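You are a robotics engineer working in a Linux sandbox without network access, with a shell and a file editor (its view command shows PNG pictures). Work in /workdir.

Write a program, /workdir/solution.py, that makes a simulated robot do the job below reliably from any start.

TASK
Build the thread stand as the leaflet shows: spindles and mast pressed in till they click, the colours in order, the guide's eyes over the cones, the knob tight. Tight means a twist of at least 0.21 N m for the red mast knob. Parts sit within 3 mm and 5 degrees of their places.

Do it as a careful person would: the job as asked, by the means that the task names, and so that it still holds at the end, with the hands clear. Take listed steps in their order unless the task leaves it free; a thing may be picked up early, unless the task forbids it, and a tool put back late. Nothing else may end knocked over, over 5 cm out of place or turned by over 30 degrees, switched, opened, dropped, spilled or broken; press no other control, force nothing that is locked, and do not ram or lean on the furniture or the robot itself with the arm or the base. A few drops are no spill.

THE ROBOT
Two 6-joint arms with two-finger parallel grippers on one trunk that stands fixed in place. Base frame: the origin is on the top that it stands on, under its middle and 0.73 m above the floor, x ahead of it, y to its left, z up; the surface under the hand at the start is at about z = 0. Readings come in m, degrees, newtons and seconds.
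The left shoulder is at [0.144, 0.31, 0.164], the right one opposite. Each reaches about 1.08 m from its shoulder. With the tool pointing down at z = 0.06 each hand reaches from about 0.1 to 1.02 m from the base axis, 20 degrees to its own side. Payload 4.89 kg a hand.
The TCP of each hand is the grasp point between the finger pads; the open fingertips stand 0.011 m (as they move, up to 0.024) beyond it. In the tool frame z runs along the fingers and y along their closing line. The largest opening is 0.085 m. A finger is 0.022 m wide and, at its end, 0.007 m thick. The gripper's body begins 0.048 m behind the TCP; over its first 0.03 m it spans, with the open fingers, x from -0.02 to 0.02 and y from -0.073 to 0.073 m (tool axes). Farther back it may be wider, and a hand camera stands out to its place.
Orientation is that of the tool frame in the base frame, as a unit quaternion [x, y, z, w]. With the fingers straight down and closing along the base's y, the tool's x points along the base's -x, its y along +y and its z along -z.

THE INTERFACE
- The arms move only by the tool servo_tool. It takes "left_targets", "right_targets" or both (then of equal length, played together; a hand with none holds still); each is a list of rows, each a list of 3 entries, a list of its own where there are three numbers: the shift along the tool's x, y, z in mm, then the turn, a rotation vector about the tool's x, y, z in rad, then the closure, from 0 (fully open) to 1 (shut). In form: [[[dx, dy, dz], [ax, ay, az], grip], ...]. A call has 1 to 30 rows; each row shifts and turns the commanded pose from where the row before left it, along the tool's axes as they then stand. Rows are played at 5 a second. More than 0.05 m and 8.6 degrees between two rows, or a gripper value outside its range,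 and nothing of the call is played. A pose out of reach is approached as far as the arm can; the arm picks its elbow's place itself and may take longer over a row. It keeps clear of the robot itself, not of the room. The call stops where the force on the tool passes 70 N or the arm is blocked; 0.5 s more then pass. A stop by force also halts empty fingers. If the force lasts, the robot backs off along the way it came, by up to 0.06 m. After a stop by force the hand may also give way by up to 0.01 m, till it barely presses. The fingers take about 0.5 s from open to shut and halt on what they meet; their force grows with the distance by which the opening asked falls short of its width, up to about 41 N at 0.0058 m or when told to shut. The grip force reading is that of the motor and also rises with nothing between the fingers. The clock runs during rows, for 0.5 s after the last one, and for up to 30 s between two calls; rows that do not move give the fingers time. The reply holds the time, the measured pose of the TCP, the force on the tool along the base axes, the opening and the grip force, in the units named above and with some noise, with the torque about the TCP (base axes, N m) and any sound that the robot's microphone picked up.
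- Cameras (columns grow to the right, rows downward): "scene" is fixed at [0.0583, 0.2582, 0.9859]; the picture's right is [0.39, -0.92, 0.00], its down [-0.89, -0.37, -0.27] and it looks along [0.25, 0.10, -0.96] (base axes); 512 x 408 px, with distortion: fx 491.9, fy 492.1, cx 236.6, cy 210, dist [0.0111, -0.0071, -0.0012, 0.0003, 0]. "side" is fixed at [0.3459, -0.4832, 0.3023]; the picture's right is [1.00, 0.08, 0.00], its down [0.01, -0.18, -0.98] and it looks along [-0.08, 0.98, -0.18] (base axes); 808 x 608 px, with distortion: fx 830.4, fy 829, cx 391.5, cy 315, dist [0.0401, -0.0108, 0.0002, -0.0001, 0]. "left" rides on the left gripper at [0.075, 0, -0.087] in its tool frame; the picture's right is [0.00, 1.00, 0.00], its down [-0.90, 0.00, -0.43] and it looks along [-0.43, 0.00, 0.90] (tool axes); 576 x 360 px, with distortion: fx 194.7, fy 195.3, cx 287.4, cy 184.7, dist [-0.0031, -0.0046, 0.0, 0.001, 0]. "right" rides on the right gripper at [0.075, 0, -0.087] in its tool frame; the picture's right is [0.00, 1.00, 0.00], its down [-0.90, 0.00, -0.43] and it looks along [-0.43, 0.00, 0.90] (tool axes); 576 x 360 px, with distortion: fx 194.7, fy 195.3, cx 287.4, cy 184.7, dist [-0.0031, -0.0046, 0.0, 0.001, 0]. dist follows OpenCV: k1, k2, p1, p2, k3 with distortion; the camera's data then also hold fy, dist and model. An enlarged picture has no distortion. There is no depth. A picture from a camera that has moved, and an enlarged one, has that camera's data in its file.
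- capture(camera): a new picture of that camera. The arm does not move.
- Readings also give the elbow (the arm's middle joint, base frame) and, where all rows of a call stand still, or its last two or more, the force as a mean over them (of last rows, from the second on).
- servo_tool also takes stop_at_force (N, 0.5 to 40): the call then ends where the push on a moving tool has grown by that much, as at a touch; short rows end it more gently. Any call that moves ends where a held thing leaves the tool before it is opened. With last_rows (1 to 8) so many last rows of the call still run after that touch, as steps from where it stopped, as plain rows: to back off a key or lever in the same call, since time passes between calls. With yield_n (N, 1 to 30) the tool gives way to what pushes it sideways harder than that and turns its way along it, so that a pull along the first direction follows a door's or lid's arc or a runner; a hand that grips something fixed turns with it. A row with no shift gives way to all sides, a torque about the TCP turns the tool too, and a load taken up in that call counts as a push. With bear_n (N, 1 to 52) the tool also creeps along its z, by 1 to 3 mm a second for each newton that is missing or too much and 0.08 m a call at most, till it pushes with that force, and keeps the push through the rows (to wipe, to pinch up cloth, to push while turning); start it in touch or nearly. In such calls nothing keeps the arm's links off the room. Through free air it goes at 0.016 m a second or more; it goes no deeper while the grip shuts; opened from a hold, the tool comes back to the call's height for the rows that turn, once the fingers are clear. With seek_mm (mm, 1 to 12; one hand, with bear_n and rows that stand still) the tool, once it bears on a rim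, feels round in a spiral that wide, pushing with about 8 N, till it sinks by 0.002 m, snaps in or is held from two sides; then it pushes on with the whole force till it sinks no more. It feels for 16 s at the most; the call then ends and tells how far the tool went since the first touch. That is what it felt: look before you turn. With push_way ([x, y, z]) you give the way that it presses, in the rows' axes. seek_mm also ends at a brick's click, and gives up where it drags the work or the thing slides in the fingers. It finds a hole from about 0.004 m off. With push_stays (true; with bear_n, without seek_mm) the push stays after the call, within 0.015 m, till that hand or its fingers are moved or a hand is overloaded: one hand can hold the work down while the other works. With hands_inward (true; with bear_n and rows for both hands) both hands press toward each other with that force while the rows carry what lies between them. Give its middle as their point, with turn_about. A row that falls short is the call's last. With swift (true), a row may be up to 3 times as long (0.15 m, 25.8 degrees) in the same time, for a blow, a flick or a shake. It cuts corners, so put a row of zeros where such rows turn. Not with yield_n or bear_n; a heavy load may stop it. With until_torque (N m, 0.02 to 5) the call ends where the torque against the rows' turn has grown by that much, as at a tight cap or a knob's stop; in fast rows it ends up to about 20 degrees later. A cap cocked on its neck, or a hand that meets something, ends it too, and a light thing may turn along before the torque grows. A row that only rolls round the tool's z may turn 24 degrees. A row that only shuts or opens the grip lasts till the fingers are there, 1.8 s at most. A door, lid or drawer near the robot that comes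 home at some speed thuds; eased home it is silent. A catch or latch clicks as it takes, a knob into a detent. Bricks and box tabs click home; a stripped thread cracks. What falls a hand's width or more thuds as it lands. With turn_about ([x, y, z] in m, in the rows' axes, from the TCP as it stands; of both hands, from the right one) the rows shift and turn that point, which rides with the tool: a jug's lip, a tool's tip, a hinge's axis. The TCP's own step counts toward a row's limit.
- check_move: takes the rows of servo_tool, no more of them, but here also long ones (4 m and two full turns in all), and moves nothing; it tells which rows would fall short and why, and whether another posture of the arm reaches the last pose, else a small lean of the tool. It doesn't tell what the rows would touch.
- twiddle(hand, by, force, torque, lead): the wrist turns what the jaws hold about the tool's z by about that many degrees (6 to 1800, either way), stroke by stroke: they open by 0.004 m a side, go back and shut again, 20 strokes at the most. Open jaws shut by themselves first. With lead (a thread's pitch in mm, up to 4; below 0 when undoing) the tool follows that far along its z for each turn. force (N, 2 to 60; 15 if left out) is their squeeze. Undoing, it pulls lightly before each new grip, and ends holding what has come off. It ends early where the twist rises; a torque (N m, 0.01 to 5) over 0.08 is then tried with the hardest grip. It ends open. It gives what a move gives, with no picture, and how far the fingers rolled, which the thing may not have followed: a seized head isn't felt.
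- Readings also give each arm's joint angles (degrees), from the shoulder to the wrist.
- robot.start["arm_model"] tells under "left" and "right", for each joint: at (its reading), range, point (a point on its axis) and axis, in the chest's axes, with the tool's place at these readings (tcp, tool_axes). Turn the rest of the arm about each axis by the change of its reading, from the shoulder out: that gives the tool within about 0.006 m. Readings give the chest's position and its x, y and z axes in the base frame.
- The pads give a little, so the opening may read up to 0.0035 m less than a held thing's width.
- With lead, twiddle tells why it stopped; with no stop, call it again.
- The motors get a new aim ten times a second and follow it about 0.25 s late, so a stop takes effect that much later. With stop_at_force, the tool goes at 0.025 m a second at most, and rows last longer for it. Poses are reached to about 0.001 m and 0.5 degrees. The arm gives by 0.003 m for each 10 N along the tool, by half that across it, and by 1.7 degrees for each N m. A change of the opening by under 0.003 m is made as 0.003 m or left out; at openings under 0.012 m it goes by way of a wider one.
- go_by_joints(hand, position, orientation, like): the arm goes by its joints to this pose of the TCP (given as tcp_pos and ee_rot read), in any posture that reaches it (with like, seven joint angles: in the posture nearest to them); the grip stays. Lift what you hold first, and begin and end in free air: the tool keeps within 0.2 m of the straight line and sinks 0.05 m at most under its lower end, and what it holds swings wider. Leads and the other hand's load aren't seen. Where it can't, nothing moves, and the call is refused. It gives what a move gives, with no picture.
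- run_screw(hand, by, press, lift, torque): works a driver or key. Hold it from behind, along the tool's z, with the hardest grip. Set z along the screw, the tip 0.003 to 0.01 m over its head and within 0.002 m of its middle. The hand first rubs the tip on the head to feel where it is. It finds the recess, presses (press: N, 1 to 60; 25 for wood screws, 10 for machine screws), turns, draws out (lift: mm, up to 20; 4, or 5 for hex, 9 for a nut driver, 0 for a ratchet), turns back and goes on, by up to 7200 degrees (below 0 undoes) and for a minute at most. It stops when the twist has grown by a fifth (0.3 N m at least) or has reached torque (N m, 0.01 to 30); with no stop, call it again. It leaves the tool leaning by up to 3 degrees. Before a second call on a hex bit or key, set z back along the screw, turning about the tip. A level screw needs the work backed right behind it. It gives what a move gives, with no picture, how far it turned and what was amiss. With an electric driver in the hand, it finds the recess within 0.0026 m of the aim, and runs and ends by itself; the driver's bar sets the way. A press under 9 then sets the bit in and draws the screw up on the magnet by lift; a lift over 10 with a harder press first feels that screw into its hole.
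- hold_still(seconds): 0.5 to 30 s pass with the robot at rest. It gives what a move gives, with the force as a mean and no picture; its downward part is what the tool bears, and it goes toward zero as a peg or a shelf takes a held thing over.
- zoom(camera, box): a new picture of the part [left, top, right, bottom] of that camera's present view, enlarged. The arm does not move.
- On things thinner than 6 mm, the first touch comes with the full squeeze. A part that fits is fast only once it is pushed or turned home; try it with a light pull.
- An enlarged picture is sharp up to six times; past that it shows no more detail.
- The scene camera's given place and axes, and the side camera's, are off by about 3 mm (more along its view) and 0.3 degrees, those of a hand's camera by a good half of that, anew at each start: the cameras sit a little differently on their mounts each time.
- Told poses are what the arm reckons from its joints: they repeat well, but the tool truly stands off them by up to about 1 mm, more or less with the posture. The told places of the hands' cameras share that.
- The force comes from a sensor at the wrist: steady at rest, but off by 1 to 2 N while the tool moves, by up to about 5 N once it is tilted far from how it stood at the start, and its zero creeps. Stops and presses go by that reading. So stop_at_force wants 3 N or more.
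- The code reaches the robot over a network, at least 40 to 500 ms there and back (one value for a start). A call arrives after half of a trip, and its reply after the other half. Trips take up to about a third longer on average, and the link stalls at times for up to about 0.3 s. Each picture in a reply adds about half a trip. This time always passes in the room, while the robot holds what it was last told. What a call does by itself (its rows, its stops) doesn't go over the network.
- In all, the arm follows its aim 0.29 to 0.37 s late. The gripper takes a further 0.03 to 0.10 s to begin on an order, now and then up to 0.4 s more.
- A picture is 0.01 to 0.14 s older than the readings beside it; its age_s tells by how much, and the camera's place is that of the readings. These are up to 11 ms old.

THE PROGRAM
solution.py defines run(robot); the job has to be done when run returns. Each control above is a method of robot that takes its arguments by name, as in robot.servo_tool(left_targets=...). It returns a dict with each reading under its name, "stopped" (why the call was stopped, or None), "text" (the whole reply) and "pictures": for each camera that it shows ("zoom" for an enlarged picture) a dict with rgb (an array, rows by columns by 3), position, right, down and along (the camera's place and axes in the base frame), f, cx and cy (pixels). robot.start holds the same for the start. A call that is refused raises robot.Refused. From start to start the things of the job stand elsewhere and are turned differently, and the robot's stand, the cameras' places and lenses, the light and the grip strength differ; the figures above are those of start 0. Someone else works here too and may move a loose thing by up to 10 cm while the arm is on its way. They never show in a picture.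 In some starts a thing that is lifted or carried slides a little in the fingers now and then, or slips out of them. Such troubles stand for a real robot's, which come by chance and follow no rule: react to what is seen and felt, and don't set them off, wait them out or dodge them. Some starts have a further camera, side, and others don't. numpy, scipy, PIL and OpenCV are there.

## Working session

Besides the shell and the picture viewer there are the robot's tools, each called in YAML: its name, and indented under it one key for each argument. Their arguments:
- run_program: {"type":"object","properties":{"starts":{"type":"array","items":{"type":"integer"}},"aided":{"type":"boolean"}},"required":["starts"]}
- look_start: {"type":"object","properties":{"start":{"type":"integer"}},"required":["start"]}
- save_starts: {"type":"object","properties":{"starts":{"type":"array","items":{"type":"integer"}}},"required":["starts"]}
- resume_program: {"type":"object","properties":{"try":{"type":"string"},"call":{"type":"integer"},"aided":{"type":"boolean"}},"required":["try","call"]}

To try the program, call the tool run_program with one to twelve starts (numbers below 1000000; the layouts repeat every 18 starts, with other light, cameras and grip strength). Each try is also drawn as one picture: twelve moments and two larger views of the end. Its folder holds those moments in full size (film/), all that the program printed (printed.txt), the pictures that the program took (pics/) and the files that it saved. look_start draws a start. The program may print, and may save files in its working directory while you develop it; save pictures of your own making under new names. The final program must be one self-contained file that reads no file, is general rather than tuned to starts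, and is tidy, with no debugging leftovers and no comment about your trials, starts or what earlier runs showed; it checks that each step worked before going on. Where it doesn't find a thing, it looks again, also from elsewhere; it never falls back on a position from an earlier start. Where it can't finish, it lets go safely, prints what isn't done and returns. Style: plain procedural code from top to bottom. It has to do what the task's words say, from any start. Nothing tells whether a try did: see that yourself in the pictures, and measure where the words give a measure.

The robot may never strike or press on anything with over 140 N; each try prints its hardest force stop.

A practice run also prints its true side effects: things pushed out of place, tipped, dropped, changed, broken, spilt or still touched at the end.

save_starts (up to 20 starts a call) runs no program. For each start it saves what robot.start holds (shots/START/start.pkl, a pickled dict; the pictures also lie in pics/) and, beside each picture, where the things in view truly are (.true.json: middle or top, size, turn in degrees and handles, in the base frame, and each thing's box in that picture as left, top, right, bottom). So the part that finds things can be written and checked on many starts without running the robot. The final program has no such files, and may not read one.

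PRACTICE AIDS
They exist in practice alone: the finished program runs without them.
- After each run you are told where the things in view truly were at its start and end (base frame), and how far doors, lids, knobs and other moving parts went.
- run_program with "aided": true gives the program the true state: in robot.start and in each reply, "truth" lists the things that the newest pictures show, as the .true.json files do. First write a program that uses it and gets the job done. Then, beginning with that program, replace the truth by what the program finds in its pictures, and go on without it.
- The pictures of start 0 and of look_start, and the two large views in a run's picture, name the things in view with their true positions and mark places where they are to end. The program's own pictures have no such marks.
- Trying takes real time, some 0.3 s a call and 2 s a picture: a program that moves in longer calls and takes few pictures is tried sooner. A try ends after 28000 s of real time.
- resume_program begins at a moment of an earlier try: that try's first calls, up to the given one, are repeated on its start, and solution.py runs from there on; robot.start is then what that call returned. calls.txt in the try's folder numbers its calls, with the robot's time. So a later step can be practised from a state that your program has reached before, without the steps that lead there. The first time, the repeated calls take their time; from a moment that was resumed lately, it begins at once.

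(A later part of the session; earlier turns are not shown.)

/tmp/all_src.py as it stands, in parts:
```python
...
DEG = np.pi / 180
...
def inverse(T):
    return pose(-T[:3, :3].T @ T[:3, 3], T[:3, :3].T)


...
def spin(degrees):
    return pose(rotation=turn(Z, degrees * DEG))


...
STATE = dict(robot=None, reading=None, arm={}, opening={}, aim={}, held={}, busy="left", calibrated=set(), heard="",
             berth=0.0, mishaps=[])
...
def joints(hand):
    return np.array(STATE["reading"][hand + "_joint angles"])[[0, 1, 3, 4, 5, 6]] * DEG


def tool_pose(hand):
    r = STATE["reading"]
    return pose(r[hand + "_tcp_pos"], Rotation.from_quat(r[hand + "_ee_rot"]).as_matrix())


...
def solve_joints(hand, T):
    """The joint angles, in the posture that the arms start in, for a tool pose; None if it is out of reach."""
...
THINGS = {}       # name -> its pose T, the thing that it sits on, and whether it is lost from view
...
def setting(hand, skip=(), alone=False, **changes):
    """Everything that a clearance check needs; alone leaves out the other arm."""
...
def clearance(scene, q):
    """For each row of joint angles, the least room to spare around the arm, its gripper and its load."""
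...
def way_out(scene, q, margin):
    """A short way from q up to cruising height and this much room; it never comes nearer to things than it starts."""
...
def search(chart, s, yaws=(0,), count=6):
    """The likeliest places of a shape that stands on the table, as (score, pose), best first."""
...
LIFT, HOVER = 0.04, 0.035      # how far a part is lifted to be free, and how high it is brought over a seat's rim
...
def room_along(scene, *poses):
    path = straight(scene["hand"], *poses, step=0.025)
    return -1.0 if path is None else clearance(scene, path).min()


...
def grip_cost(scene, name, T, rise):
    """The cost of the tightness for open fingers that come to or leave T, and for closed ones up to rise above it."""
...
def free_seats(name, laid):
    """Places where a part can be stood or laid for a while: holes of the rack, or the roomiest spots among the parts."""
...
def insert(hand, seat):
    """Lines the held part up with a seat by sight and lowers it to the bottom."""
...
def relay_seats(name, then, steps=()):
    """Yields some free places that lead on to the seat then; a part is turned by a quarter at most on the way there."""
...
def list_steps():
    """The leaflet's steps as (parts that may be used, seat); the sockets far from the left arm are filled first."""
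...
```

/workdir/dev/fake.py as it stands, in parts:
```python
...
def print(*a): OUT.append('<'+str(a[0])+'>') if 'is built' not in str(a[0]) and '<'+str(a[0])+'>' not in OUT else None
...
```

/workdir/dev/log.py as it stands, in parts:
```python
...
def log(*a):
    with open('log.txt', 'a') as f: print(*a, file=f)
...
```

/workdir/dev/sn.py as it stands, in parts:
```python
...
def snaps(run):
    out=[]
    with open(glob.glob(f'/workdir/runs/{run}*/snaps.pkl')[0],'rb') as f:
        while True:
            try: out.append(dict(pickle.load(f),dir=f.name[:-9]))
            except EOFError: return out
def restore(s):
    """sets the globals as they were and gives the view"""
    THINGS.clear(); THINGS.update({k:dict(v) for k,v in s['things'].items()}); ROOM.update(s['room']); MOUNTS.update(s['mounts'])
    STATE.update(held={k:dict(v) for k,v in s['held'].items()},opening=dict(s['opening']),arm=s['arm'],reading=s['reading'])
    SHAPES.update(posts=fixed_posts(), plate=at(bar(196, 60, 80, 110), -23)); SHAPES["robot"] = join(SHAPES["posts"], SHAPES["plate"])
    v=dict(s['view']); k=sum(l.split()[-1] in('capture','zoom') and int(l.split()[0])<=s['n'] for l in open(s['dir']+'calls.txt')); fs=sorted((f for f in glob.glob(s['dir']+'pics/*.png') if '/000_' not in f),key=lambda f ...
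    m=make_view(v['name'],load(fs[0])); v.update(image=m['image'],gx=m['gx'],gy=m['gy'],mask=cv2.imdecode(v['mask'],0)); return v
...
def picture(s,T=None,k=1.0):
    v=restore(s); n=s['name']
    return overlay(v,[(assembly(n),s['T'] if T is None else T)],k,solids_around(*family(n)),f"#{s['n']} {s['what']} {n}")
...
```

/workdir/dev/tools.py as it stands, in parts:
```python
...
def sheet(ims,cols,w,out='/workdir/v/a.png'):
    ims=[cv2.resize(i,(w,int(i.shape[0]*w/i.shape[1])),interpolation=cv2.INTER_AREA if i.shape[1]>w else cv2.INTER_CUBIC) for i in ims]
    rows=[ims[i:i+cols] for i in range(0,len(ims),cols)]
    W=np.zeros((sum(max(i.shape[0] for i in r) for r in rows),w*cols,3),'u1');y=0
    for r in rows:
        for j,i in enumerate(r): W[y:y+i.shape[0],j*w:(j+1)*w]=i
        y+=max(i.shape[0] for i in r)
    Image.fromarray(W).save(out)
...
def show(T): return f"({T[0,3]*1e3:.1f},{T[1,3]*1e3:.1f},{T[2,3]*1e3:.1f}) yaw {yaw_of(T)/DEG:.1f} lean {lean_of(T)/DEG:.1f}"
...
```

```bash
cd /workdir && tail -85 runs/037_start85/log.txt | grep -v "^!! trouble there\|^== step" | cut -c1-165; echo; grep -n "tip #" runs/037_start88/log.txt | tail -1 | cut -d: -f1 | xargs -I{} awk 'NR>={}-6 && NR<{}+22' runs/037_start88/log.txt | cut -c1-165
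```

```text
    #402 t526 r n1  [223.4, 294.8, 268.3] F [1.1, -4.8, 11.6] w28.3 
  grip #403 knob a0.86 s0.81 (219.9,300.0,249.3) y-55.9 l0.8 d[0.0, 0.1, -0.2, -0.5, -0.4, 0.3]
  slid #403 knob a0.89 s0.81 (220.0,299.8,248.2) y-54.4 l1.9 d[0.1, -0.2, -1.3, -1.7, -0.4, 1.8]
      HELD knob true-believed [0.0, -1.0, -5.0] tilt true 28 believed 0.8
      TRUE red mast knob [0.22, 0.299, 0.249] 98.0 29
    #404 t528 r n1  [223.5, 294.6, 262.9] F [3.3, -6.0, 7.9] w28.3 
    #405 t528 r n1  [223.3, 294.2, 262.9] F [5.8, -5.7, 4.6] w28.3 
    #406 t529 r n1  [223.1, 294.9, 263.0] F [6.4, -5.5, 2.4] w28.3 
    #407 t531 r n5 {'stop_at_force': 4} [223.4, 294.1, 262.9] F [1.3, -2.5, 1.0] w28.3 ['stopped in row 3 (right hand): FORCE']
  lowered to 5.6
    #408 t532 r n2 {'bear_n': 4} [223.5, 293.8, 262.8] F [0.6, -0.8, 4.4] w28.3 
    #409 t533 r n2 {'bear_n': 4} [223.5, 294.0, 262.8] F [1.0, -3.1, 2.6] w28.3 
    #410 t534 r n2 {'bear_n': 4} [223.5, 294.0, 262.8] F [0.9, -3.9, 4.7] w28.3 
    #411 t535 r n2 {'bear_n': 4} [223.3, 294.0, 262.8] F [3.3, -2.9, 2.7] w28.3 
    #412 t536 r n2 {'bear_n': 4} [223.2, 293.6, 262.8] F [3.0, 0.5, 2.8] w28.3 
    #413 t537 r n2 {'bear_n': 4} [223.4, 293.6, 262.8] F [1.0, 0.1, 4.5] w28.3 
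    #414 t538 r n2 {'bear_n': 4} [223.7, 293.8, 262.8] F [-1.5, -1.5, 4.6] w28.3 
    #415 t539 r n2 {'bear_n': 4} [223.7, 294.1, 262.8] F [-1.9, -5.0, 3.1] w28.3 
    #416 t540 r n2 {'bear_n': 4} [223.5, 294.4, 263.0] F [0.5, -6.7, 4.5] w28.3 
    #417 t542 r n2 {'bear_n': 4} [223.3, 294.1, 263.0] F [3.1, -5.2, 2.3] w28.3 
    #418 t543 r n2 {'bear_n': 4} [223.3, 294.1, 263.0] F [3.6, -5.8, 4.7] w28.3 
    #419 t544 r n2 {'bear_n': 4} [223.2, 293.9, 262.8] F [5.4, -2.0, 4.5] w28.3 
    #420 t545 r n2 {'bear_n': 4} [223.2, 293.7, 262.8] F [3.1, 0.9, 4.4] w28.3 
    #421 t546 r n2 {'bear_n': 4} [223.3, 293.5, 262.8] F [2.8, 3.9, 3.8] w28.3 
    #422 t547 r n2 {'bear_n': 4} [223.5, 293.5, 262.8] F [0.5, 3.4, 4.1] w28.3 
    #423 t548 r n2 {'bear_n': 4} [223.6, 293.4, 262.9] F [-2.1, 2.7, 4.0] w28.3 
    #424 t549 r n2 {'bear_n': 4} [223.7, 293.8, 263.0] F [-1.9, -1.3, 3.0] w28.3 
    #425 t550 r n2 {'bear_n': 4} [223.7, 294.3, 262.8] F [-1.9, -5.2, 3.0] w28.3 
    #426 t551 r n2 {'bear_n': 4} [224.1, 295.0, 263.0] F [-1.0, -6.7, 5.2] w28.3 
    #427 t552 r n2 {'bear_n': 4} [223.6, 294.9, 263.0] F [0.9, -6.8, 4.7] w28.3 
    #428 t554 r n2 {'bear_n': 4} [223.2, 295.0, 262.9] F [3.3, -6.1, 4.3] w28.3 
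    #429 t555 r n2 {'bear_n': 4} [223.0, 294.1, 262.9] F [5.7, -4.0, 3.8] w28.3 
    #430 t556 r n2 {'bear_n': 4} [222.9, 293.9, 262.9] F [5.9, -1.3, 4.0] w28.3 
    #431 t557 r n2 {'bear_n': 4} [222.9, 293.7, 262.9] F [5.8, 2.2, 3.3] w28.3 
    #432 t558 r n2 {'bear_n': 4} [223.1, 293.2, 262.7] F [5.1, 5.6, 3.0] w28.3 
  felt to 5.4
    #433 t559 r n5 {'stop_at_force': 8} [223.2, 293.4, 262.7] F [3.7, 2.6, 0.5] w28.3 ['stopped in row 4 (right hand): FORCE']
  lowered to 5.4
    #434 t560 r n2 {'bear_n': 4} [223.1, 293.1, 262.7] F [5.2, 5.2, 3.3] w28.3 
    #435 t561 r n2 {'bear_n': 4} [223.3, 293.1, 262.6] F [2.6, 4.6, 5.7] w28.3 
    #436 t562 r n2 {'bear_n': 4} [223.2, 293.6, 262.7] F [3.4, -0.5, 4.7] w28.3 
    #437 t564 r n2 {'bear_n': 4} [223.0, 293.3, 262.7] F [7.6, 3.0, 3.3] w28.3 
    #438 t565 r n2 {'bear_n': 4} [222.7, 292.2, 263.3] F [7.0, 5.8, 3.5] w28.3 
    #439 t566 r n2 {'bear_n': 4} [223.0, 291.9, 263.3] F [2.1, 7.8, 5.1] w28.3 
    #440 t567 r n2 {'bear_n': 4} [223.2, 292.7, 263.1] F [0.7, 6.8, 2.8] w28.3 
    #441 t568 r n2 {'bear_n': 4} [223.2, 293.4, 263.0] F [0.8, 3.3, 4.1] w28.3 
    #442 t569 r n2 {'bear_n': 4} [223.1, 293.9, 263.0] F [1.3, -1.8, 5.0] w28.3 
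    #443 t570 r n2 {'bear_n': 4} [222.8, 293.8, 263.0] F [5.8, -0.9, 2.5] w28.3 
    #444 t571 r n2 {'bear_n': 4} [222.8, 293.6, 263.1] F [8.5, 0.8, 3.8] w28.3 
    #445 t572 r n2 {'bear_n': 4} [222.5, 293.0, 263.1] F [10.1, 4.4, 2.7] w28.3 
      TRUE red mast knob [0.219, 0.296, 0.25] 99.0 29
    #446 t573 r n2 {'bear_n': 4} [222.2, 291.4, 263.7] F [7.8, 6.4, 5.0] w28.3 
      TRUE white thread guide [0.212, 0.269, 0.225] -11.0 4
    #447 t574 r n2 {'bear_n': 4} [222.3, 290.4, 263.9] F [4.7, 6.3, 3.6] w28.3 
    #448 t576 r n2 {'bear_n': 4} [222.6, 291.2, 263.7] F [-0.2, 7.3, 3.1] w28.3 
    #449 t577 r n2 {'bear_n': 4} [223.4, 293.0, 263.1] F [-3.1, 7.3, 3.1] w28.3 
  felt to 5.8
    #450 t578 r n5 {'stop_at_force': 14} [223.4, 293.0, 263.0] F [-1.3, 6.0, 0.5] w28.3 ['stopped in row 5 (right hand): FORCE']
  lowered to 5.8
      TRUE red mast knob [0.222, 0.296, 0.282] 99.0 29
    #451 t580 r n2  [224.8, 290.6, 295.9] F [0.3, 0.0, -1.4] w28.3 
    #452 t580 r n1  [224.0, 293.9, 296.7] F [0.7, 0.3, -1.7] w28.3 
!! trouble the knob did not go in
    #453 t613 r n30 {'stop_at_force': 4} [223.4, 293.5, 262.8] F [0.1, -0.8, 0.1] w28.3 ['stopped in row 9 (right hand): FORCE']
    #454 t614 r n1  [223.4, 293.5, 262.8] F [0.9, 0.0, -0.4] w48.7 
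    #455 t615 r n2  [232.8, 277.5, 296.4] F [0.4, 0.3, -1.2] w48.7 
    #456 t617 l n5  [163.5, 32.7, 638.8] F [-0.1, 0.6, 0.6] w27.5 
    #457 t619 r n5  [249.6, 346.2, 366.5] F [0.1, 0.3, -1.5] w48.7 

  grip #357 knob a0.79 s0.79 (274.9,210.1,279.6) y1.7 l0.3 d[0.1, -0.2, -0.9, -0.2, -0.2, 3.3]
  slid #357 knob a0.84 s0.79 (274.4,210.6,279.7) y0.8 l4.4 d[-0.4, 0.2, -0.8, 2.7, 2.9, 2.2]
      HELD knob true-believed [1.0, -0.0, 0.0] tilt true 1 believed 0.3
  locate #358 base a0.75 s1.00 (234.5,209.1,-0.2) y-89.7 l0.1 d[-0.9, -0.2, -0.2, -0.0, 0.1, -0.1]
      TRUE red mast knob [0.296, 0.231, 0.29] -156.0 1
    #359 t480 r n2  [295.6, 231.1, 308.3] F [0.7, 0.0, 0.2] w28.8 
  tip #360 base a0.92 s0.98 (234.4,209.2,-0.2) y-89.7 l0.1 d[-0.1, 0.0, 0.0, 0.0, -0.0, -0.0]
    #361 t481 r n2  [274.4, 208.8, 307.5] F [1.1, 0.3, -0.4] w28.8 
      TRUE red mast knob [0.275, 0.209, 0.26] -157.0 0
    #362 t482 r n2  [274.7, 209.3, 278.4] F [0.5, 0.7, 0.4] w28.8 
  grip #363 knob a0.81 s0.79 (275.0,209.4,249.7) y0.6 l0.5 d[0.2, -0.2, -0.7, -0.4, -0.3, 3.5]
  slid #363 knob a0.87 s0.81 (276.7,208.0,253.6) y2.3 l26.7 d[1.9, -1.6, 3.1, -18.6, -19.3, 1.9]
      HELD knob true-believed [0.0, -0.0, 0.0] tilt true 0 believed 0.5
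      TRUE red mast knob [0.275, 0.209, 0.257] -157.0 1
    #364 t484 r n1  [274.8, 209.2, 275.5] F [0.8, 0.8, 0.6] w28.8 
      TRUE red mast knob [0.275, 0.209, 0.25] -157.0 0
    #365 t485 r n6 {'stop_at_force': 4} [274.2, 209.7, 268.7] F [0.2, 0.2, 1.2] w28.8 ['stopped in row 6 (right hand): FORCE']
  lowered to 0.2
    #366 t513 r n0 {'by': 360, 'force': 15, 'torque': 0.28, 'lead': 1.0} [274.1, 209.5, 267.7] F [0.8, 0.1, -0.3] w44.0 ['fingers rolled: 360.0', 'strokes: 3']
    #367 t514 r n1  [274.1, 209.5, 267.7] F [0.9, 0.2, -0.3] w48.0 
      TRUE red mast knob [0.275, 0.209, 0.246] -28.0 0
    #368 t576 r n0 {'by': 1800, 'force': 15, 'torque': 0.28, 'lead': 1.0} [274.4, 209.3, 265.2] F [0.7, 0.5, 0.0] w44.0 ['fingers rolled: 950.0', 'strokes: 6']
    #369 t646 r n0 {'by': 1800, 'force': 15, 'torque': 0.28, 'lead': 1.0} [274.9, 209.4, 263.2] F [0.3, 0.8, 0.3] w44.0 ['fingers rolled: 855.0', 'strokes: 7', 'stop
    #370 t647 r n1  [274.9, 209.4, 263.3] F [0.2, 0.5, 0.5] w28.8 
    #371 t648 r n30 {'until_torque': 0.3} [274.9, 209.4, 263.3] F [0.8, 0.8, 0.1] w28.8 ['stopped in row 3 (right hand): the torque grew by the amount asked']
    #372 t649 r n1  [274.9, 209.4, 263.3] F [0.6, 0.4, 0.2] w48.0 
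  twist [-0.03, 0.06, -0.35] stopped in row 3 (right hand): the torque grew by the amount asked; the commanded pose is now the measured one
    #373 t650 r n1  [274.9, 209.4, 263.3] F [0.7, 0.4, 0.0] w48.0 
```

```bash
cd /workdir && awk '/== step knob/{c++} c==1' runs/037_start85/log.txt | grep "grip #\|slid #\|accept\|HELD\|way" | cut -c1-150; echo; echo "all knob grip/slid pairs:"; python - <<'E'
import glob,re
rows=[]
for d in sorted(glob.glob('/workdir/runs/0[23]*_start*')):
    try: L=open(d+'/log.txt').read().split('\n')
    except: continue
    for i,l in enumerate(L):
        if l.startswith('  accept'):
            h=next((x for x in L[i:i+3] if 'HELD' in x),'')
            print(d[14:],L[i-2].split('(')[0][7:],'|',re.search(r'a\d\.\d\d',L[i-1])[0],l[8:],h.split('believed',1)[-1])
E
```

```text
  way knob right tilt 15 [True, True, True, True]
  grip #369 knob a0.89 s0.81 (470.9,460.1,40.8) y-59.0 l0.4 d[0.3, 0.8, 0.9, -0.3, -0.0, -35.0]
  slid #369 knob a0.93 s0.83 (471.2,459.7,45.9) y-14.6 l13.2 d[0.6, 0.4, 6.0, -12.8, 2.7, 9.2]
      HELD knob true-believed [0.0, -0.0, -1.0] tilt true 0 believed 0.4
  grip #373 knob a0.86 s0.80 (204.3,109.2,31.7) y-56.2 l0.8 d[0.0, -0.3, 0.1, 0.4, 0.3, -35.5]
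  slid #373 knob a0.93 s0.82 (204.5,108.7,36.7) y-12.6 l12.4 d[0.2, -0.7, 5.2, -12.9, 2.4, 7.9]
      HELD knob true-believed [-0.0, -0.0, 0.0] tilt true 2 believed 0.8
  way knob right tilt 0 [True, True, True, True]
  grip #390 knob a0.79 s0.80 (205.0,110.0,40.9) y-57.9 l0.3 d[0.3, 0.2, -0.5, -0.2, -0.2, -1.0]
  slid #390 knob a0.87 s0.80 (204.5,110.5,41.0) y-58.0 l3.9 d[-0.2, 0.8, -0.4, 3.0, 2.5, -1.2]
      HELD knob true-believed [0.0, -1.0, -1.0] tilt true 0 believed 0.3
  grip #395 knob a0.70 s0.79 (219.4,299.8,280.0) y-55.3 l0.1 d[1.2, -1.8, 1.5, -0.2, -0.2, -0.5]
  slid #395 knob a0.93 s0.81 (220.0,298.9,285.9) y-55.0 l28.0 d[1.7, -2.7, 7.5, -23.2, -16.2, -0.3]
  accept [2, -3, 7, -23, -16, 0]
      HELD knob true-believed [2.0, -3.0, -4.0] tilt true 1 believed 28.0
  grip #403 knob a0.86 s0.81 (219.9,300.0,249.3) y-55.9 l0.8 d[0.0, 0.1, -0.2, -0.5, -0.4, 0.3]
  slid #403 knob a0.89 s0.81 (220.0,299.8,248.2) y-54.4 l1.9 d[0.1, -0.2, -1.3, -1.7, -0.4, 1.8]
      HELD knob true-believed [0.0, -1.0, -5.0] tilt true 28 believed 0.8

all knob grip/slid pairs:
024_start10 #44 knob a0.73 s0.91  | a0.85  [2, 0, 1, 0, -3, 0]  [-1.0, -0.0, -0.0] tilt true 1 believed 3.1
024_start10 #269 pink cone a0.33 s0.88  | a0.95  [0, 0, -22, 0, 0, 0]  [-1.0, -1.0, 0.0] tilt true 0 believed 0.2
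024_start14 #360 knob a0.68 s0.61  | a0.91  [0, 0, -1, 4, -2, 0]  [0.0, -0.0, 0.0] tilt true 0 believed 4.4
024_start9 #274 mast a0.74 s0.88  | a0.90  [0, 1, 1, 0, 0, 0]  [-0.0, 0.0, -1.0] tilt true 0 believed 0.3
026_start49 #583 spindle 2 a0.68 s0.88  | a0.86  [0, -2, 8, 0, 0, 0]  [-0.0, 0.0, -3.0] tilt true 87 believed 90.3
028_start56 #199 teal cone a0.62 s0.98  | a0.95  [0, 0, -5, 0, 0, 0]  [-1.0, 0.0, -1.0] tilt true 0 believed 0.3
028_start57 #394 knob a0.71 s0.95  | a0.88  [1, -2, -4, -2, -1, 0]  [-0.0, 0.0, 4.0] tilt true 179 believed 0.9
028_start58 #332 knob a0.72 s0.95  | a0.84  [0, 2, -1, 3, 0, 0]  [0.0, -1.0, 1.0] tilt true 1 believed 1.9
028_start59 #359 knob a0.73 s0.80  | a0.86  [0, 0, -1, 4, 2, 0]  [0.0, -1.0, 0.0] tilt true 1 believed 3.1
028_start69 #418 knob a0.67 s0.80  | a0.79  [2, 0, 4, 1, -5, 0]  [-1.0, 0.0, -1.0] tilt true 0 believed 4.6
032_start74 #38 spindle 3 a0.62 s0.66  | a0.91  [0, 1, -21, 0, 0, 0]  [-0.0, -0.0, 0.0] tilt true 0 believed 0.0
032_start74 #64 spindle 2 a0.58 s0.59  | a0.91  [0, 0, -21, 0, 0, 0]  [-1.0, -1.0, 0.0] tilt true 0 believed 0.1
032_start74 #264 mast a0.59 s0.46  | a0.78  [0, -3, -30, -1, 0, 0]  [-1.0, 1.0, -8.0] tilt true 0 believed 1.4
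032_start77 #64 spindle 2 a0.71 s0.66  | a0.96  [1, 1, -19, 0, 0, 0]  [-0.0, -1.0, -0.0] tilt true 0 believed 0.1
032_start81 #221 teal cone a0.52 s0.92  | a0.98  [1, 0, -9, 0, -1, 0]  [0.0, 0.0, 0.0] tilt true 1 believed 0.9
035_start77 #262 spindle 3 a0.73 s0.62  | a0.97  [1, 0, -19, 0, 0, 0]  [1.0, 0.0, 1.0] tilt true 1 believed 0.1
035_start77 #626 spindle 1 a0.70 s0.56  | a1.00  [0, 0, -17, 0, 0, 0]  [0.0, -0.0, -0.0] tilt true 0 believed 0.1
037_start85 #395 knob a0.70 s0.79  | a0.93  [2, -3, 7, -23, -16, 0]  [2.0, -3.0, -4.0] tilt true 1 believed 28.0
037_start88 #221 cream cone a0.55 s0.93  | a0.91  [0, 0, -7, 0, 0, 0]  [1.0, 0.0, -0.0] tilt true 0 believed 0.1
```

```bash
cd /workdir && cat src/20_shapes.py; cat > dev/k1.py <<'E'
exec(open('/workdir/dev/sn.py').read())
ims=[]
for run,n in (('037_start85',395),('037_start88',363),('037_start85',373)):
    for s in snaps(run):
        if s['n']==n: ims.append(picture(s))
sheet(ims[0::2]+ims[1::2],3,600)
E
python dev/k1.py; sed -n '/^def agreement/,/^def calibrate/p;/^def fit(/,/^def agreement/p' src/30_vision.py; grep -n "^def lobed\|^def taper\|^def ring\|^def edges_of\|^def outline" -A14 src/10_geometry.py | cut -d- -f2- | head -70
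```

```text
def below(s, z):
    """The same shape, hiding nothing above z, so that the rim of a chamfered hole stays in view."""
    return dict(s, solids=[(n, np.r_[d[:-2], z * MM, d[-1]]) for n, d in s["solids"]])


SOCKET_X, SOCKET_Y, MAST_Y = (-68, 0, 68), -24.6, 39.4      # on the base, whose y points to the mast
RACK_X = (-75.5, -25.5, 24.5, 77.5)                         # three spindles, then the mast
PLATE = rounded([(-105, -62.5), (105, -62.5), (105, 27.3), (29.7, 62.5), (-29.7, 62.5), (-105, 27.3)],
                [22, 30, 20, 20, 20, 20])
BOSS = join(below(taper(13, 16, 12, 33.6), 31.5), ring(12, 33.6), ring(5.15, 32.4))
EYE = join(disc(9, 0, 9, 9), ring(2.8, 9), ring(2.8, 0))
LOBES = [tuple((15 + 0.85 * np.cos(8 * a)) * np.array([np.cos(a), np.sin(a)])) for a in np.arange(48) * np.pi / 24]
SHAPES = {
    "base": join(outline(PLATE, 14, 5), prism(PLATE, 0, 14), at(block(210, 90, -8, 16), 0, -17.5),
                 at(block(130, 36, -8, 16), 0, 45), *[at(BOSS, x, SOCKET_Y) for x in SOCKET_X],
                 at(join(below(bar(24.8, 24.8, 16, 42), 39.5), outline(rectangle(14.5, 14.5), 40.3)), 0, MAST_Y)),
    "spindle": join(dict(taper(5, 1, 5, 89), blocks=[]), block(10, 10, 0, 90, True), ring(5, 1), ring(5, 89), ring(4.1, 90)),
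    "holder": join(disc(28, 0, 28, 4), taper(17, 4, 17, 17), taper(17, 17, 13.5, 36), ring(17, 4),
                   ring(13.5, 36), ring(5.4, 36), ring(5.4, 0)),
    "cone": join(taper(26, 0, 26, 6), ring(26, 0), taper(26, 6, 20, 95), ring(20, 95), disc(10.5, 95, 9, 108),
                 ring(5.9, 108)),
    "mast": join(bar(14, 14, 0, 200, 4), bar(10, 10, 200, 216), taper(2.9, 216, 2.9, 228), ring(2.2, 228)),
    "guide": join(bar(25, 25, 0, 18), outline(rectangle(10.5, 10.5), 18), at(bar(12, 43, 0, 8), 0, -34),
                  *[at(bar(51, 9.7, 0, 8.3), x, -64) for x in (-34, 34)], *[at(EYE, x, -64) for x in SOCKET_X]),
    "knob": join(outline(LOBES, 19.5), outline(LOBES, 5), dict(taper(14.2, 5, 14.2, 19.5), tapers=[], blocks=[]),
                 dict(taper(8, 0, 8, 5), blocks=[]), ring(8, 0), ring(3.2, 0), block(32, 32, 0, 20, True)),
    "rack": bar(210, 60, 0, 34, 6),
    "drum": join(disc(43, 0, 43, 3), taper(36, 3, 36, 52), ring(33, 52), ring(11.5, 52)),
    "roll": join(disc(48, 0, 48, 48), ring(37, 48)),
    "leaflet": join(moved(join(outline(rectangle(420, 305), 0, 10), prism(rectangle(420, 305), -2, 0),
                               block(420, 305, -40, 0)), pose((0, 0.0763, 0.132), turn(X, 60 * DEG))),
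                    at(block(420, 90, 0, 180), 0, 148)),
}
def fit(s, T, views, spread, reaches=(3, 2, 1.2, 0.8, 0.6), others=(), axes=np.eye(3), pivot=(0, 0, 0)):
    """Moves a shape from pose T till its edges lie on those of the views.

    spread says how far the pivot may shift along, and the shape turn about, each of the axes (mm and degrees).
    """
    s, T = at(s, *-np.array(pivot) / MM), T @ pose(pivot)
    frame = np.kron(np.eye(2), axes)
    prior = frame @ stiffness(spread) @ frame.T
    first = T
    for reach in reaches:
        placed = moved(s, T)
        edges = [(view, apply(inverse(T), p), t @ T[:3, :3])
                 for view in views for p, t, _ in [visible_edges(view, placed, others)] if len(p)]
        for _ in range(3):
            H, g = prior, -prior @ twist_between(first, T)
            for view, points, tangents in edges:
                points = apply(T, points)
                gradients, misfit = edge_terms(view, points, tangents @ T[:3, :3].T, reach * MM)
                J = np.hstack([gradients, np.cross(points - T[:3, 3], gradients)])
                H, g = H + J.T @ J, g + J.T @ misfit
            T = twisted(T, np.linalg.solve(H, g))
    return T @ pose(-np.array(pivot))


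def agreement(s, T, views, others=()):
def agreement(s, T, views, others=()):
    """How well the views show a shape at T (0 to 1), and how many full sights of it they amount to."""
    total = weight = sights = 0.0
    for view in views:
        points, tangents, share = visible_edges(view, moved(s, T), others)
        if len(points) >= 8:
            pixels, normals, scale = edge_pixels(view, points, tangents)
            near = max(1.0, 0.5 * MM * float(np.median(scale)))
            offsets, power = seek_edges(view, pixels, normals, near)
            hits = np.clip((power - 1.2) / 1.5, 0, 1) * (np.abs(offsets) < near)
            sharp = share * min(float(np.median(scale)), 2000)
            total, weight, sights = total + sharp * hits.mean(), weight + sharp, sights + share
    return total / max(weight, 1e-9), sights


def calibrate(shapes, poses, views, trust, reaches):
122:def outline(corners, z, step=2.5):
    return join(*[line((*a, z), (*b, z), step) for a, b in zip(corners, corners[1:] + corners[:1])])


126:def ring(radius, z):
    a = np.linspace(0, 2 * np.pi, int(np.clip(radius * 2.2, 16, 48)), endpoint=False)
    return shape(np.stack([radius * np.cos(a), radius * np.sin(a), z + 0 * a], 1) * MM,
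                 np.stack([-np.sin(a), np.cos(a), 0 * a], 1))


def rectangle(wide, deep):
    return [(-wide / 2, -deep / 2), (wide / 2, -deep / 2), (wide / 2, deep / 2), (-wide / 2, deep / 2)]


def prism(corners, z0, z1):
    """The solid over a convex outline that runs counterclockwise."""
    c = np.array(corners, float)
    side = unit(np.roll(c, -1, 0) - c)
    normals = np.stack([side[:, 1], -side[:, 0], 0 * side[:, 0]], 1)
-
154:def taper(r0, z0, r1, z1):
    a = np.linspace(0, 2 * np.pi, 12, endpoint=False)
    slope = (r0 - r1) / (z1 - z0)
    normals = np.stack([np.cos(a), np.sin(a), slope + 0 * a], 1)
    solid = (np.vstack([normals, Z, -Z]), np.r_[0 * a + 0.96 * r0 + slope * z0, z1, -z0] * MM)
    wide = 2 * max(r0, r1)
    return join(shape(tapers=[(Z * z0 * MM, r0 * MM, Z * z1 * MM, r1 * MM)], solids=[solid]),
                block(wide, wide, z0, z1, True))


def disc(r0, z0, r1, z1):
    return join(taper(r0, z0, r1, z1), ring(r0, z0), ring(r1, z1))


def rounded(corners, radii):
```

View /workdir/v/a.png

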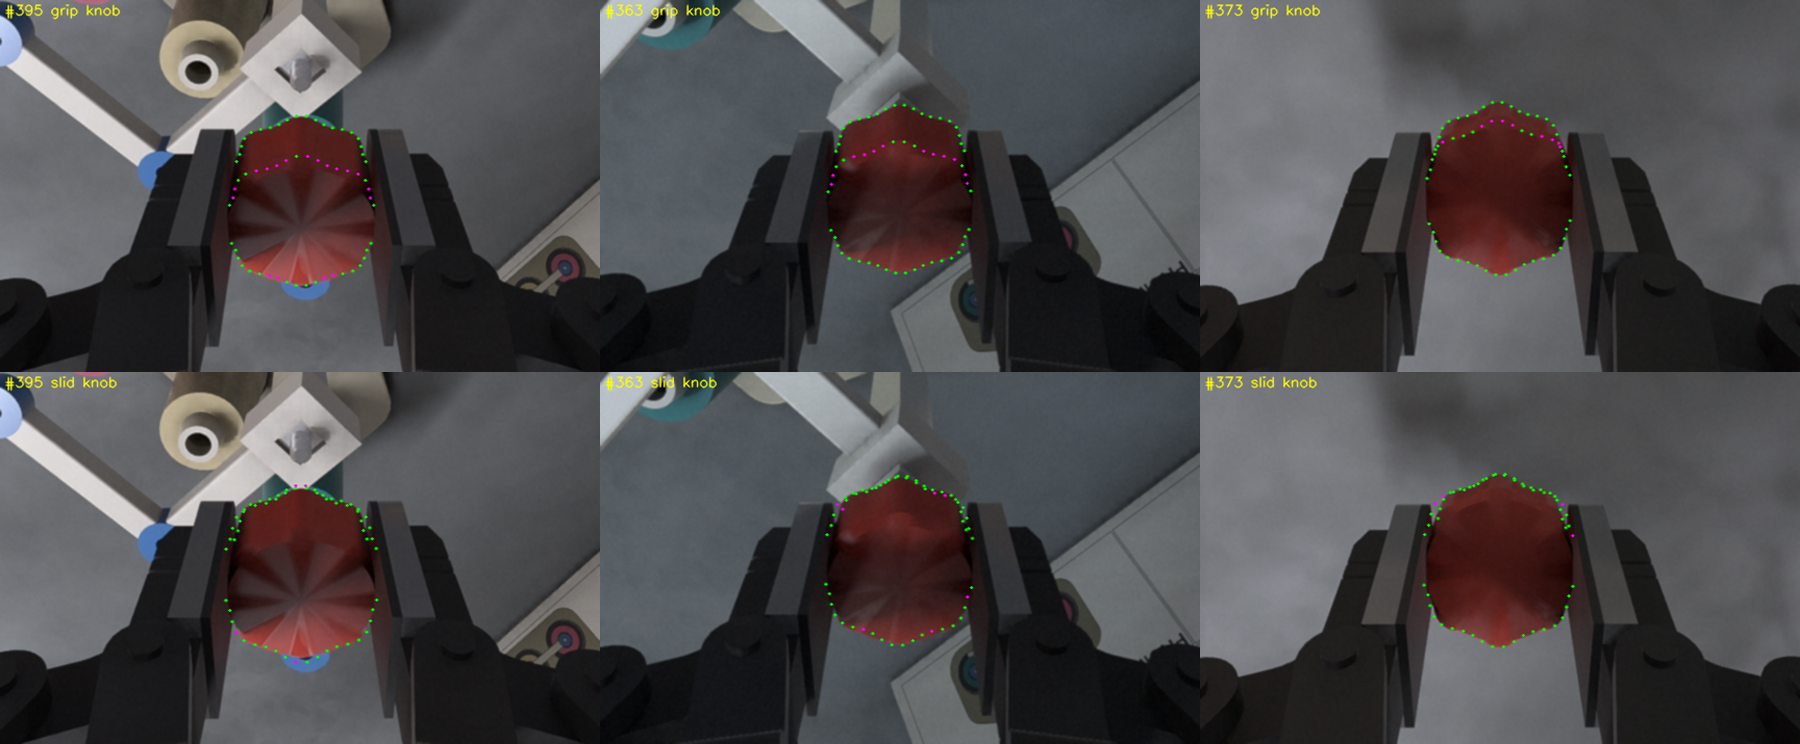

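```bash
cd /workdir && sed -n 110,177p src/50_paths.py; sed -n '/^def make_way/,$p' src/50_paths.py | tail -9; python - <<'E'
import glob,re,collections
R=collections.defaultdict(list)
for d in sorted(glob.glob('/workdir/runs/03[2-7]_start*')+glob.glob('/workdir/runs/028_start*')):
    try: L=open(d+'/log.txt').read().split('\n')
    except: continue
    for i,l in enumerate(L):
        if l.startswith('  slid #'):
            a=float(re.search(r' a(\d\.\d\d)',L[i-1])[1]); b=float(re.search(r' a(\d\.\d\d)',l)[1]); dd=eval(l.split(' d')[-1]); sw=(dd[3]**2+dd[4]**2)**.5
            k=next(k for k in 'spindle holder cone mast guide knob'.split() if k in l)
            R[k].append((round(b-a,2),a,round(sw),round(dd[2])))
for k,v in R.items(): print(k,len(v),'min nominal',sorted(x[1] for x in v)[:4],'top',sorted(v)[::-1][:7],'swung',sorted(x for x in v if x[2]>5)[::-1][:4])
E
```

```text
            for _ in range(25):
                i, j = np.sort(RANDOM.integers(len(path), size=2))
                if is_clear(scene, sweep(path[i], path[j]), margin):
                    path = np.vstack([path[:i], sweep(path[i], path[j]), path[j + 1:]])
            return path
    return None


def plan_path(scene, q0, q1):
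    """Joint angles along a clear way: straight if it can be, else over the things, else around them."""
    hand = scene["hand"]
    T0, T1 = forward(hand, [q0, q1])[0]
    direct = straight(hand, T0, T1) if distance(T0, T1) < 0.15 else None
    ends = clearance(scene, [q0, q1]).min()
    if direct is not None and is_clear(scene, direct, np.clip(ends - 2 * MM, min(ends, 3 * MM) - 1e-4, 0.015)):
        return direct
    for wish in (0.02, 0.008):
        (room0, first), (room1, last) = way_out(scene, q0, wish), way_out(scene, q1, wish)
        margin = min(room0, room1, wish) - MM
        if margin < 0:
            return None
        a, b = first[-1], last[-1]
        above = dict(scene, lowest=min(cruise(), lowest_point(scene, [a, b])) - 0.005)
        ends = forward(hand, [a, b])[0]
        ways = [[a, b]]
        for height in np.arange(min(ends[:, 2, 3]) + 0.04, 0.56, 0.05):
            for bulge in (0, 0.08):
                raised = [solve_joints(hand, shifted(T, Z * max(height - T[2, 3], 0) + bulge * unit(
                    (T[:3, 3] - STATE["arm"][hand]["foot"]) * [1, 1, 0]))) for T in ends]
                if raised[0] is not None and raised[1] is not None:
                    ways.append([a, *raised, b])
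        paths = (np.vstack([sweep(u, v) for u, v in zip(way, way[1:])]) for way in ways)
        path = next((p for p in paths if is_clear(above, p, margin)), None)
        if path is None:
            path = search_path(above, a, b, margin)
        if path is not None:
            return np.vstack([first, path, last[::-1]])
    return None


# ---------------------------------------------------------------- moving

def call(control, **arguments):
    reply = getattr(STATE["robot"], control)(**arguments)
    if "t" in reply:
        STATE["reading"] = reply
    STATE["heard"] += " ".join(row for row in reply["text"].splitlines() if row.startswith("heard"))
    log_call(control, arguments, reply)  #D
    return reply


def rows_along(hand, poses, start):
    closure = 1.0 if hand in STATE["held"] else float(np.clip(1 - STATE["opening"][hand] / 0.085, 0, 1))
    steps = [inverse(A) @ B for A, B in zip([start] + list(poses), poses)]
    return [[(step[:3, 3] / MM).tolist(), rotvec(step[:3, :3]).tolist(), closure] for step in steps]


def in_reach(hand, paths):
    """Whether the robot itself agrees that the arm can go along these paths, one after the other."""
    counts = [min(len(path), 2 + int(18 * len(path) / sum(map(len, paths)))) for path in paths]
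    stops = np.vstack([path[np.linspace(0, len(path) - 1, n + 1).astype(int)[1:]] for path, n in zip(paths, counts)])
    try:
        rows = rows_along(hand, list(forward(hand, stops)[0]), tool_pose(hand))
        return "fall short" not in call("check_move", **{hand + "_targets": rows})["text"]
    except STATE["robot"].Refused:
        return True


        T = facing(STATE["arm"][idle]["foot"] + [out * np.cos(heading), out * np.sin(heading), 0], heading + np.pi)
        T[2, 3] = height
        q = solve_joints(idle, T)
        if q is not None and abs(T[1, 3]) < 0.52 and clearance(scene, q)[0] > 0.02:
            places.append((min(gap(q), 0.2) - 0.01 * np.abs(q - joints(idle)).sum(), T))
    for _, T in sorted(places, key=lambda place: -place[0])[:4]:
        path = path_to(scene, tool_pose(idle), T)
        if path is not None:
            return follow(idle, path, T)
knob 130 min nominal [0.67, 0.67, 0.68, 0.69] top [(0.23, 0.7, 28, 8), (0.17, 0.71, 2, -4), (0.13, 0.73, 4, -1), (0.12, 0.72, 3, -1), (0.12, 0.67, 5, 4), (0.11, 0.68, 5, 4), (0.1, 0.82, 27, 4)] swung [(0.23, 0.7, 28, 8), (0.1, 0.82, 27, 4), (0.09, 0.87, 12, 5), (0.09, 0.81, 27, 4)]
spindle 367 min nominal [0.58, 0.62, 0.68, 0.7] top [(0.33, 0.58, 0, -21), (0.3, 0.7, 0, -17), (0.29, 0.62, 0, -22), (0.25, 0.71, 0, -19), (0.24, 0.73, 0, -19), (0.11, 0.68, 0, 11), (0.06, 0.89, 1, 2)] swung []
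holder 225 min nominal [0.7, 0.71, 0.71, 0.72] top [(0.02, 0.89, 0, 0), (0.02, 0.88, 0, 0), (0.02, 0.81, 1, 0), (0.01, 0.94, 0, 0), (0.01, 0.93, 0, 0), (0.01, 0.93, 0, 0), (0.01, 0.91, 0, 0)] swung [(-0.22, 0.77, 12, 4)]
cone 227 min nominal [0.52, 0.55, 0.62, 0.79] top [(0.46, 0.52, 1, -9), (0.36, 0.55, 0, -7), (0.33, 0.62, 0, -5), (0.02, 0.95, 0, 0), (0.02, 0.94, 1, 0), (0.02, 0.92, 1, 0), (0.01, 0.99, 0, 1)] swung []
mast 75 min nominal [0.59, 0.85, 0.85, 0.88] top [(0.19, 0.59, 1, -30), (0.1, 0.85, 2, -5), (0.09, 0.85, 4, -12), (0.08, 0.92, 1, -3), (0.07, 0.93, 0, -1), (0.05, 0.92, 3, -4), (0.04, 0.92, 0, 0)] swung []
guide 76 min nominal [0.81, 0.85, 0.87, 0.87] top [(0.04, 0.89, 0, -1), (0.03, 0.89, 1, -2), (0.02, 0.91, 5, -1), (0.01, 0.97, 0, 0), (0.01, 0.97, 0, 0), (0.01, 0.95, 0, 0), (0.01, 0.95, 0, 0)] swung []
```

```bash
cd /workdir && cat > dev/k2.py <<'E'
exec(open('/workdir/dev/sn.py').read())
s=snaps('037_start85')[-1]; restore(s); h='right'
T=tool_pose(h); T[:3,3]=[.224,.2939,.2967]; q=solve_joints(h,T); print('q',None if q is None else np.round(q/DEG), np.round(joints(h)/DEG))
r=dict(STATE['reading']); r['right_tcp_pos']=T[:3,3].tolist()
if q is not None: r['right_joint angles']=np.insert(q/DEG,2,0).tolist()
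STATE['reading']=r; STATE['busy']=h
sc=setting(h); print('clear',clearance(sc,joints(h)), 'out',way_out(sc,joints(h),.02)[0])
seat=list_steps()[-1][1]
S=list(relay_seats('knob',seat)); print(len(S), len(free_seats('knob',False)), show(THINGS['knob']['T']))
grip=inverse(STATE['held'][h]['grip']); print(show(grip))
for st in S[:5]:
    sc=setting(h,alone=True); print(show(st['T']), min(grip_cost(sc,'knob',st['T']@spin(e)@grip,HOVER) for e in range(0,360,15)), max(room_along(dict(sc,opening=.048,load=None),st['T']@spin(e)@grip) for e in range(0,360,15)))
E
python dev/k2.py
```

```text
q [ 58.  22.  78. 113.  65. 117.] [ 58.  23.  81. 117.  65. 117.]
clear [0.03193663] out 0.03193663132932879
40 91 (204.8,110.1,1.1) yaw -56.8 lean 0.0
(6.3,0.1,18.8) yaw -179.9 lean 151.7
(170.0,110.0,0.0) yaw -10.9 lean 0.2 inf -0.019615536306850402
(135.0,110.0,0.0) yaw -10.9 lean 0.2 inf -0.01961553630684989
(205.0,75.0,0.0) yaw -10.9 lean 0.2 inf -0.019615536306849972
(240.0,75.0,0.0) yaw -10.9 lean 0.2 inf -0.01961553630685032
(170.0,75.0,0.0) yaw -10.9 lean 0.2 inf -0.019615536306849944
```

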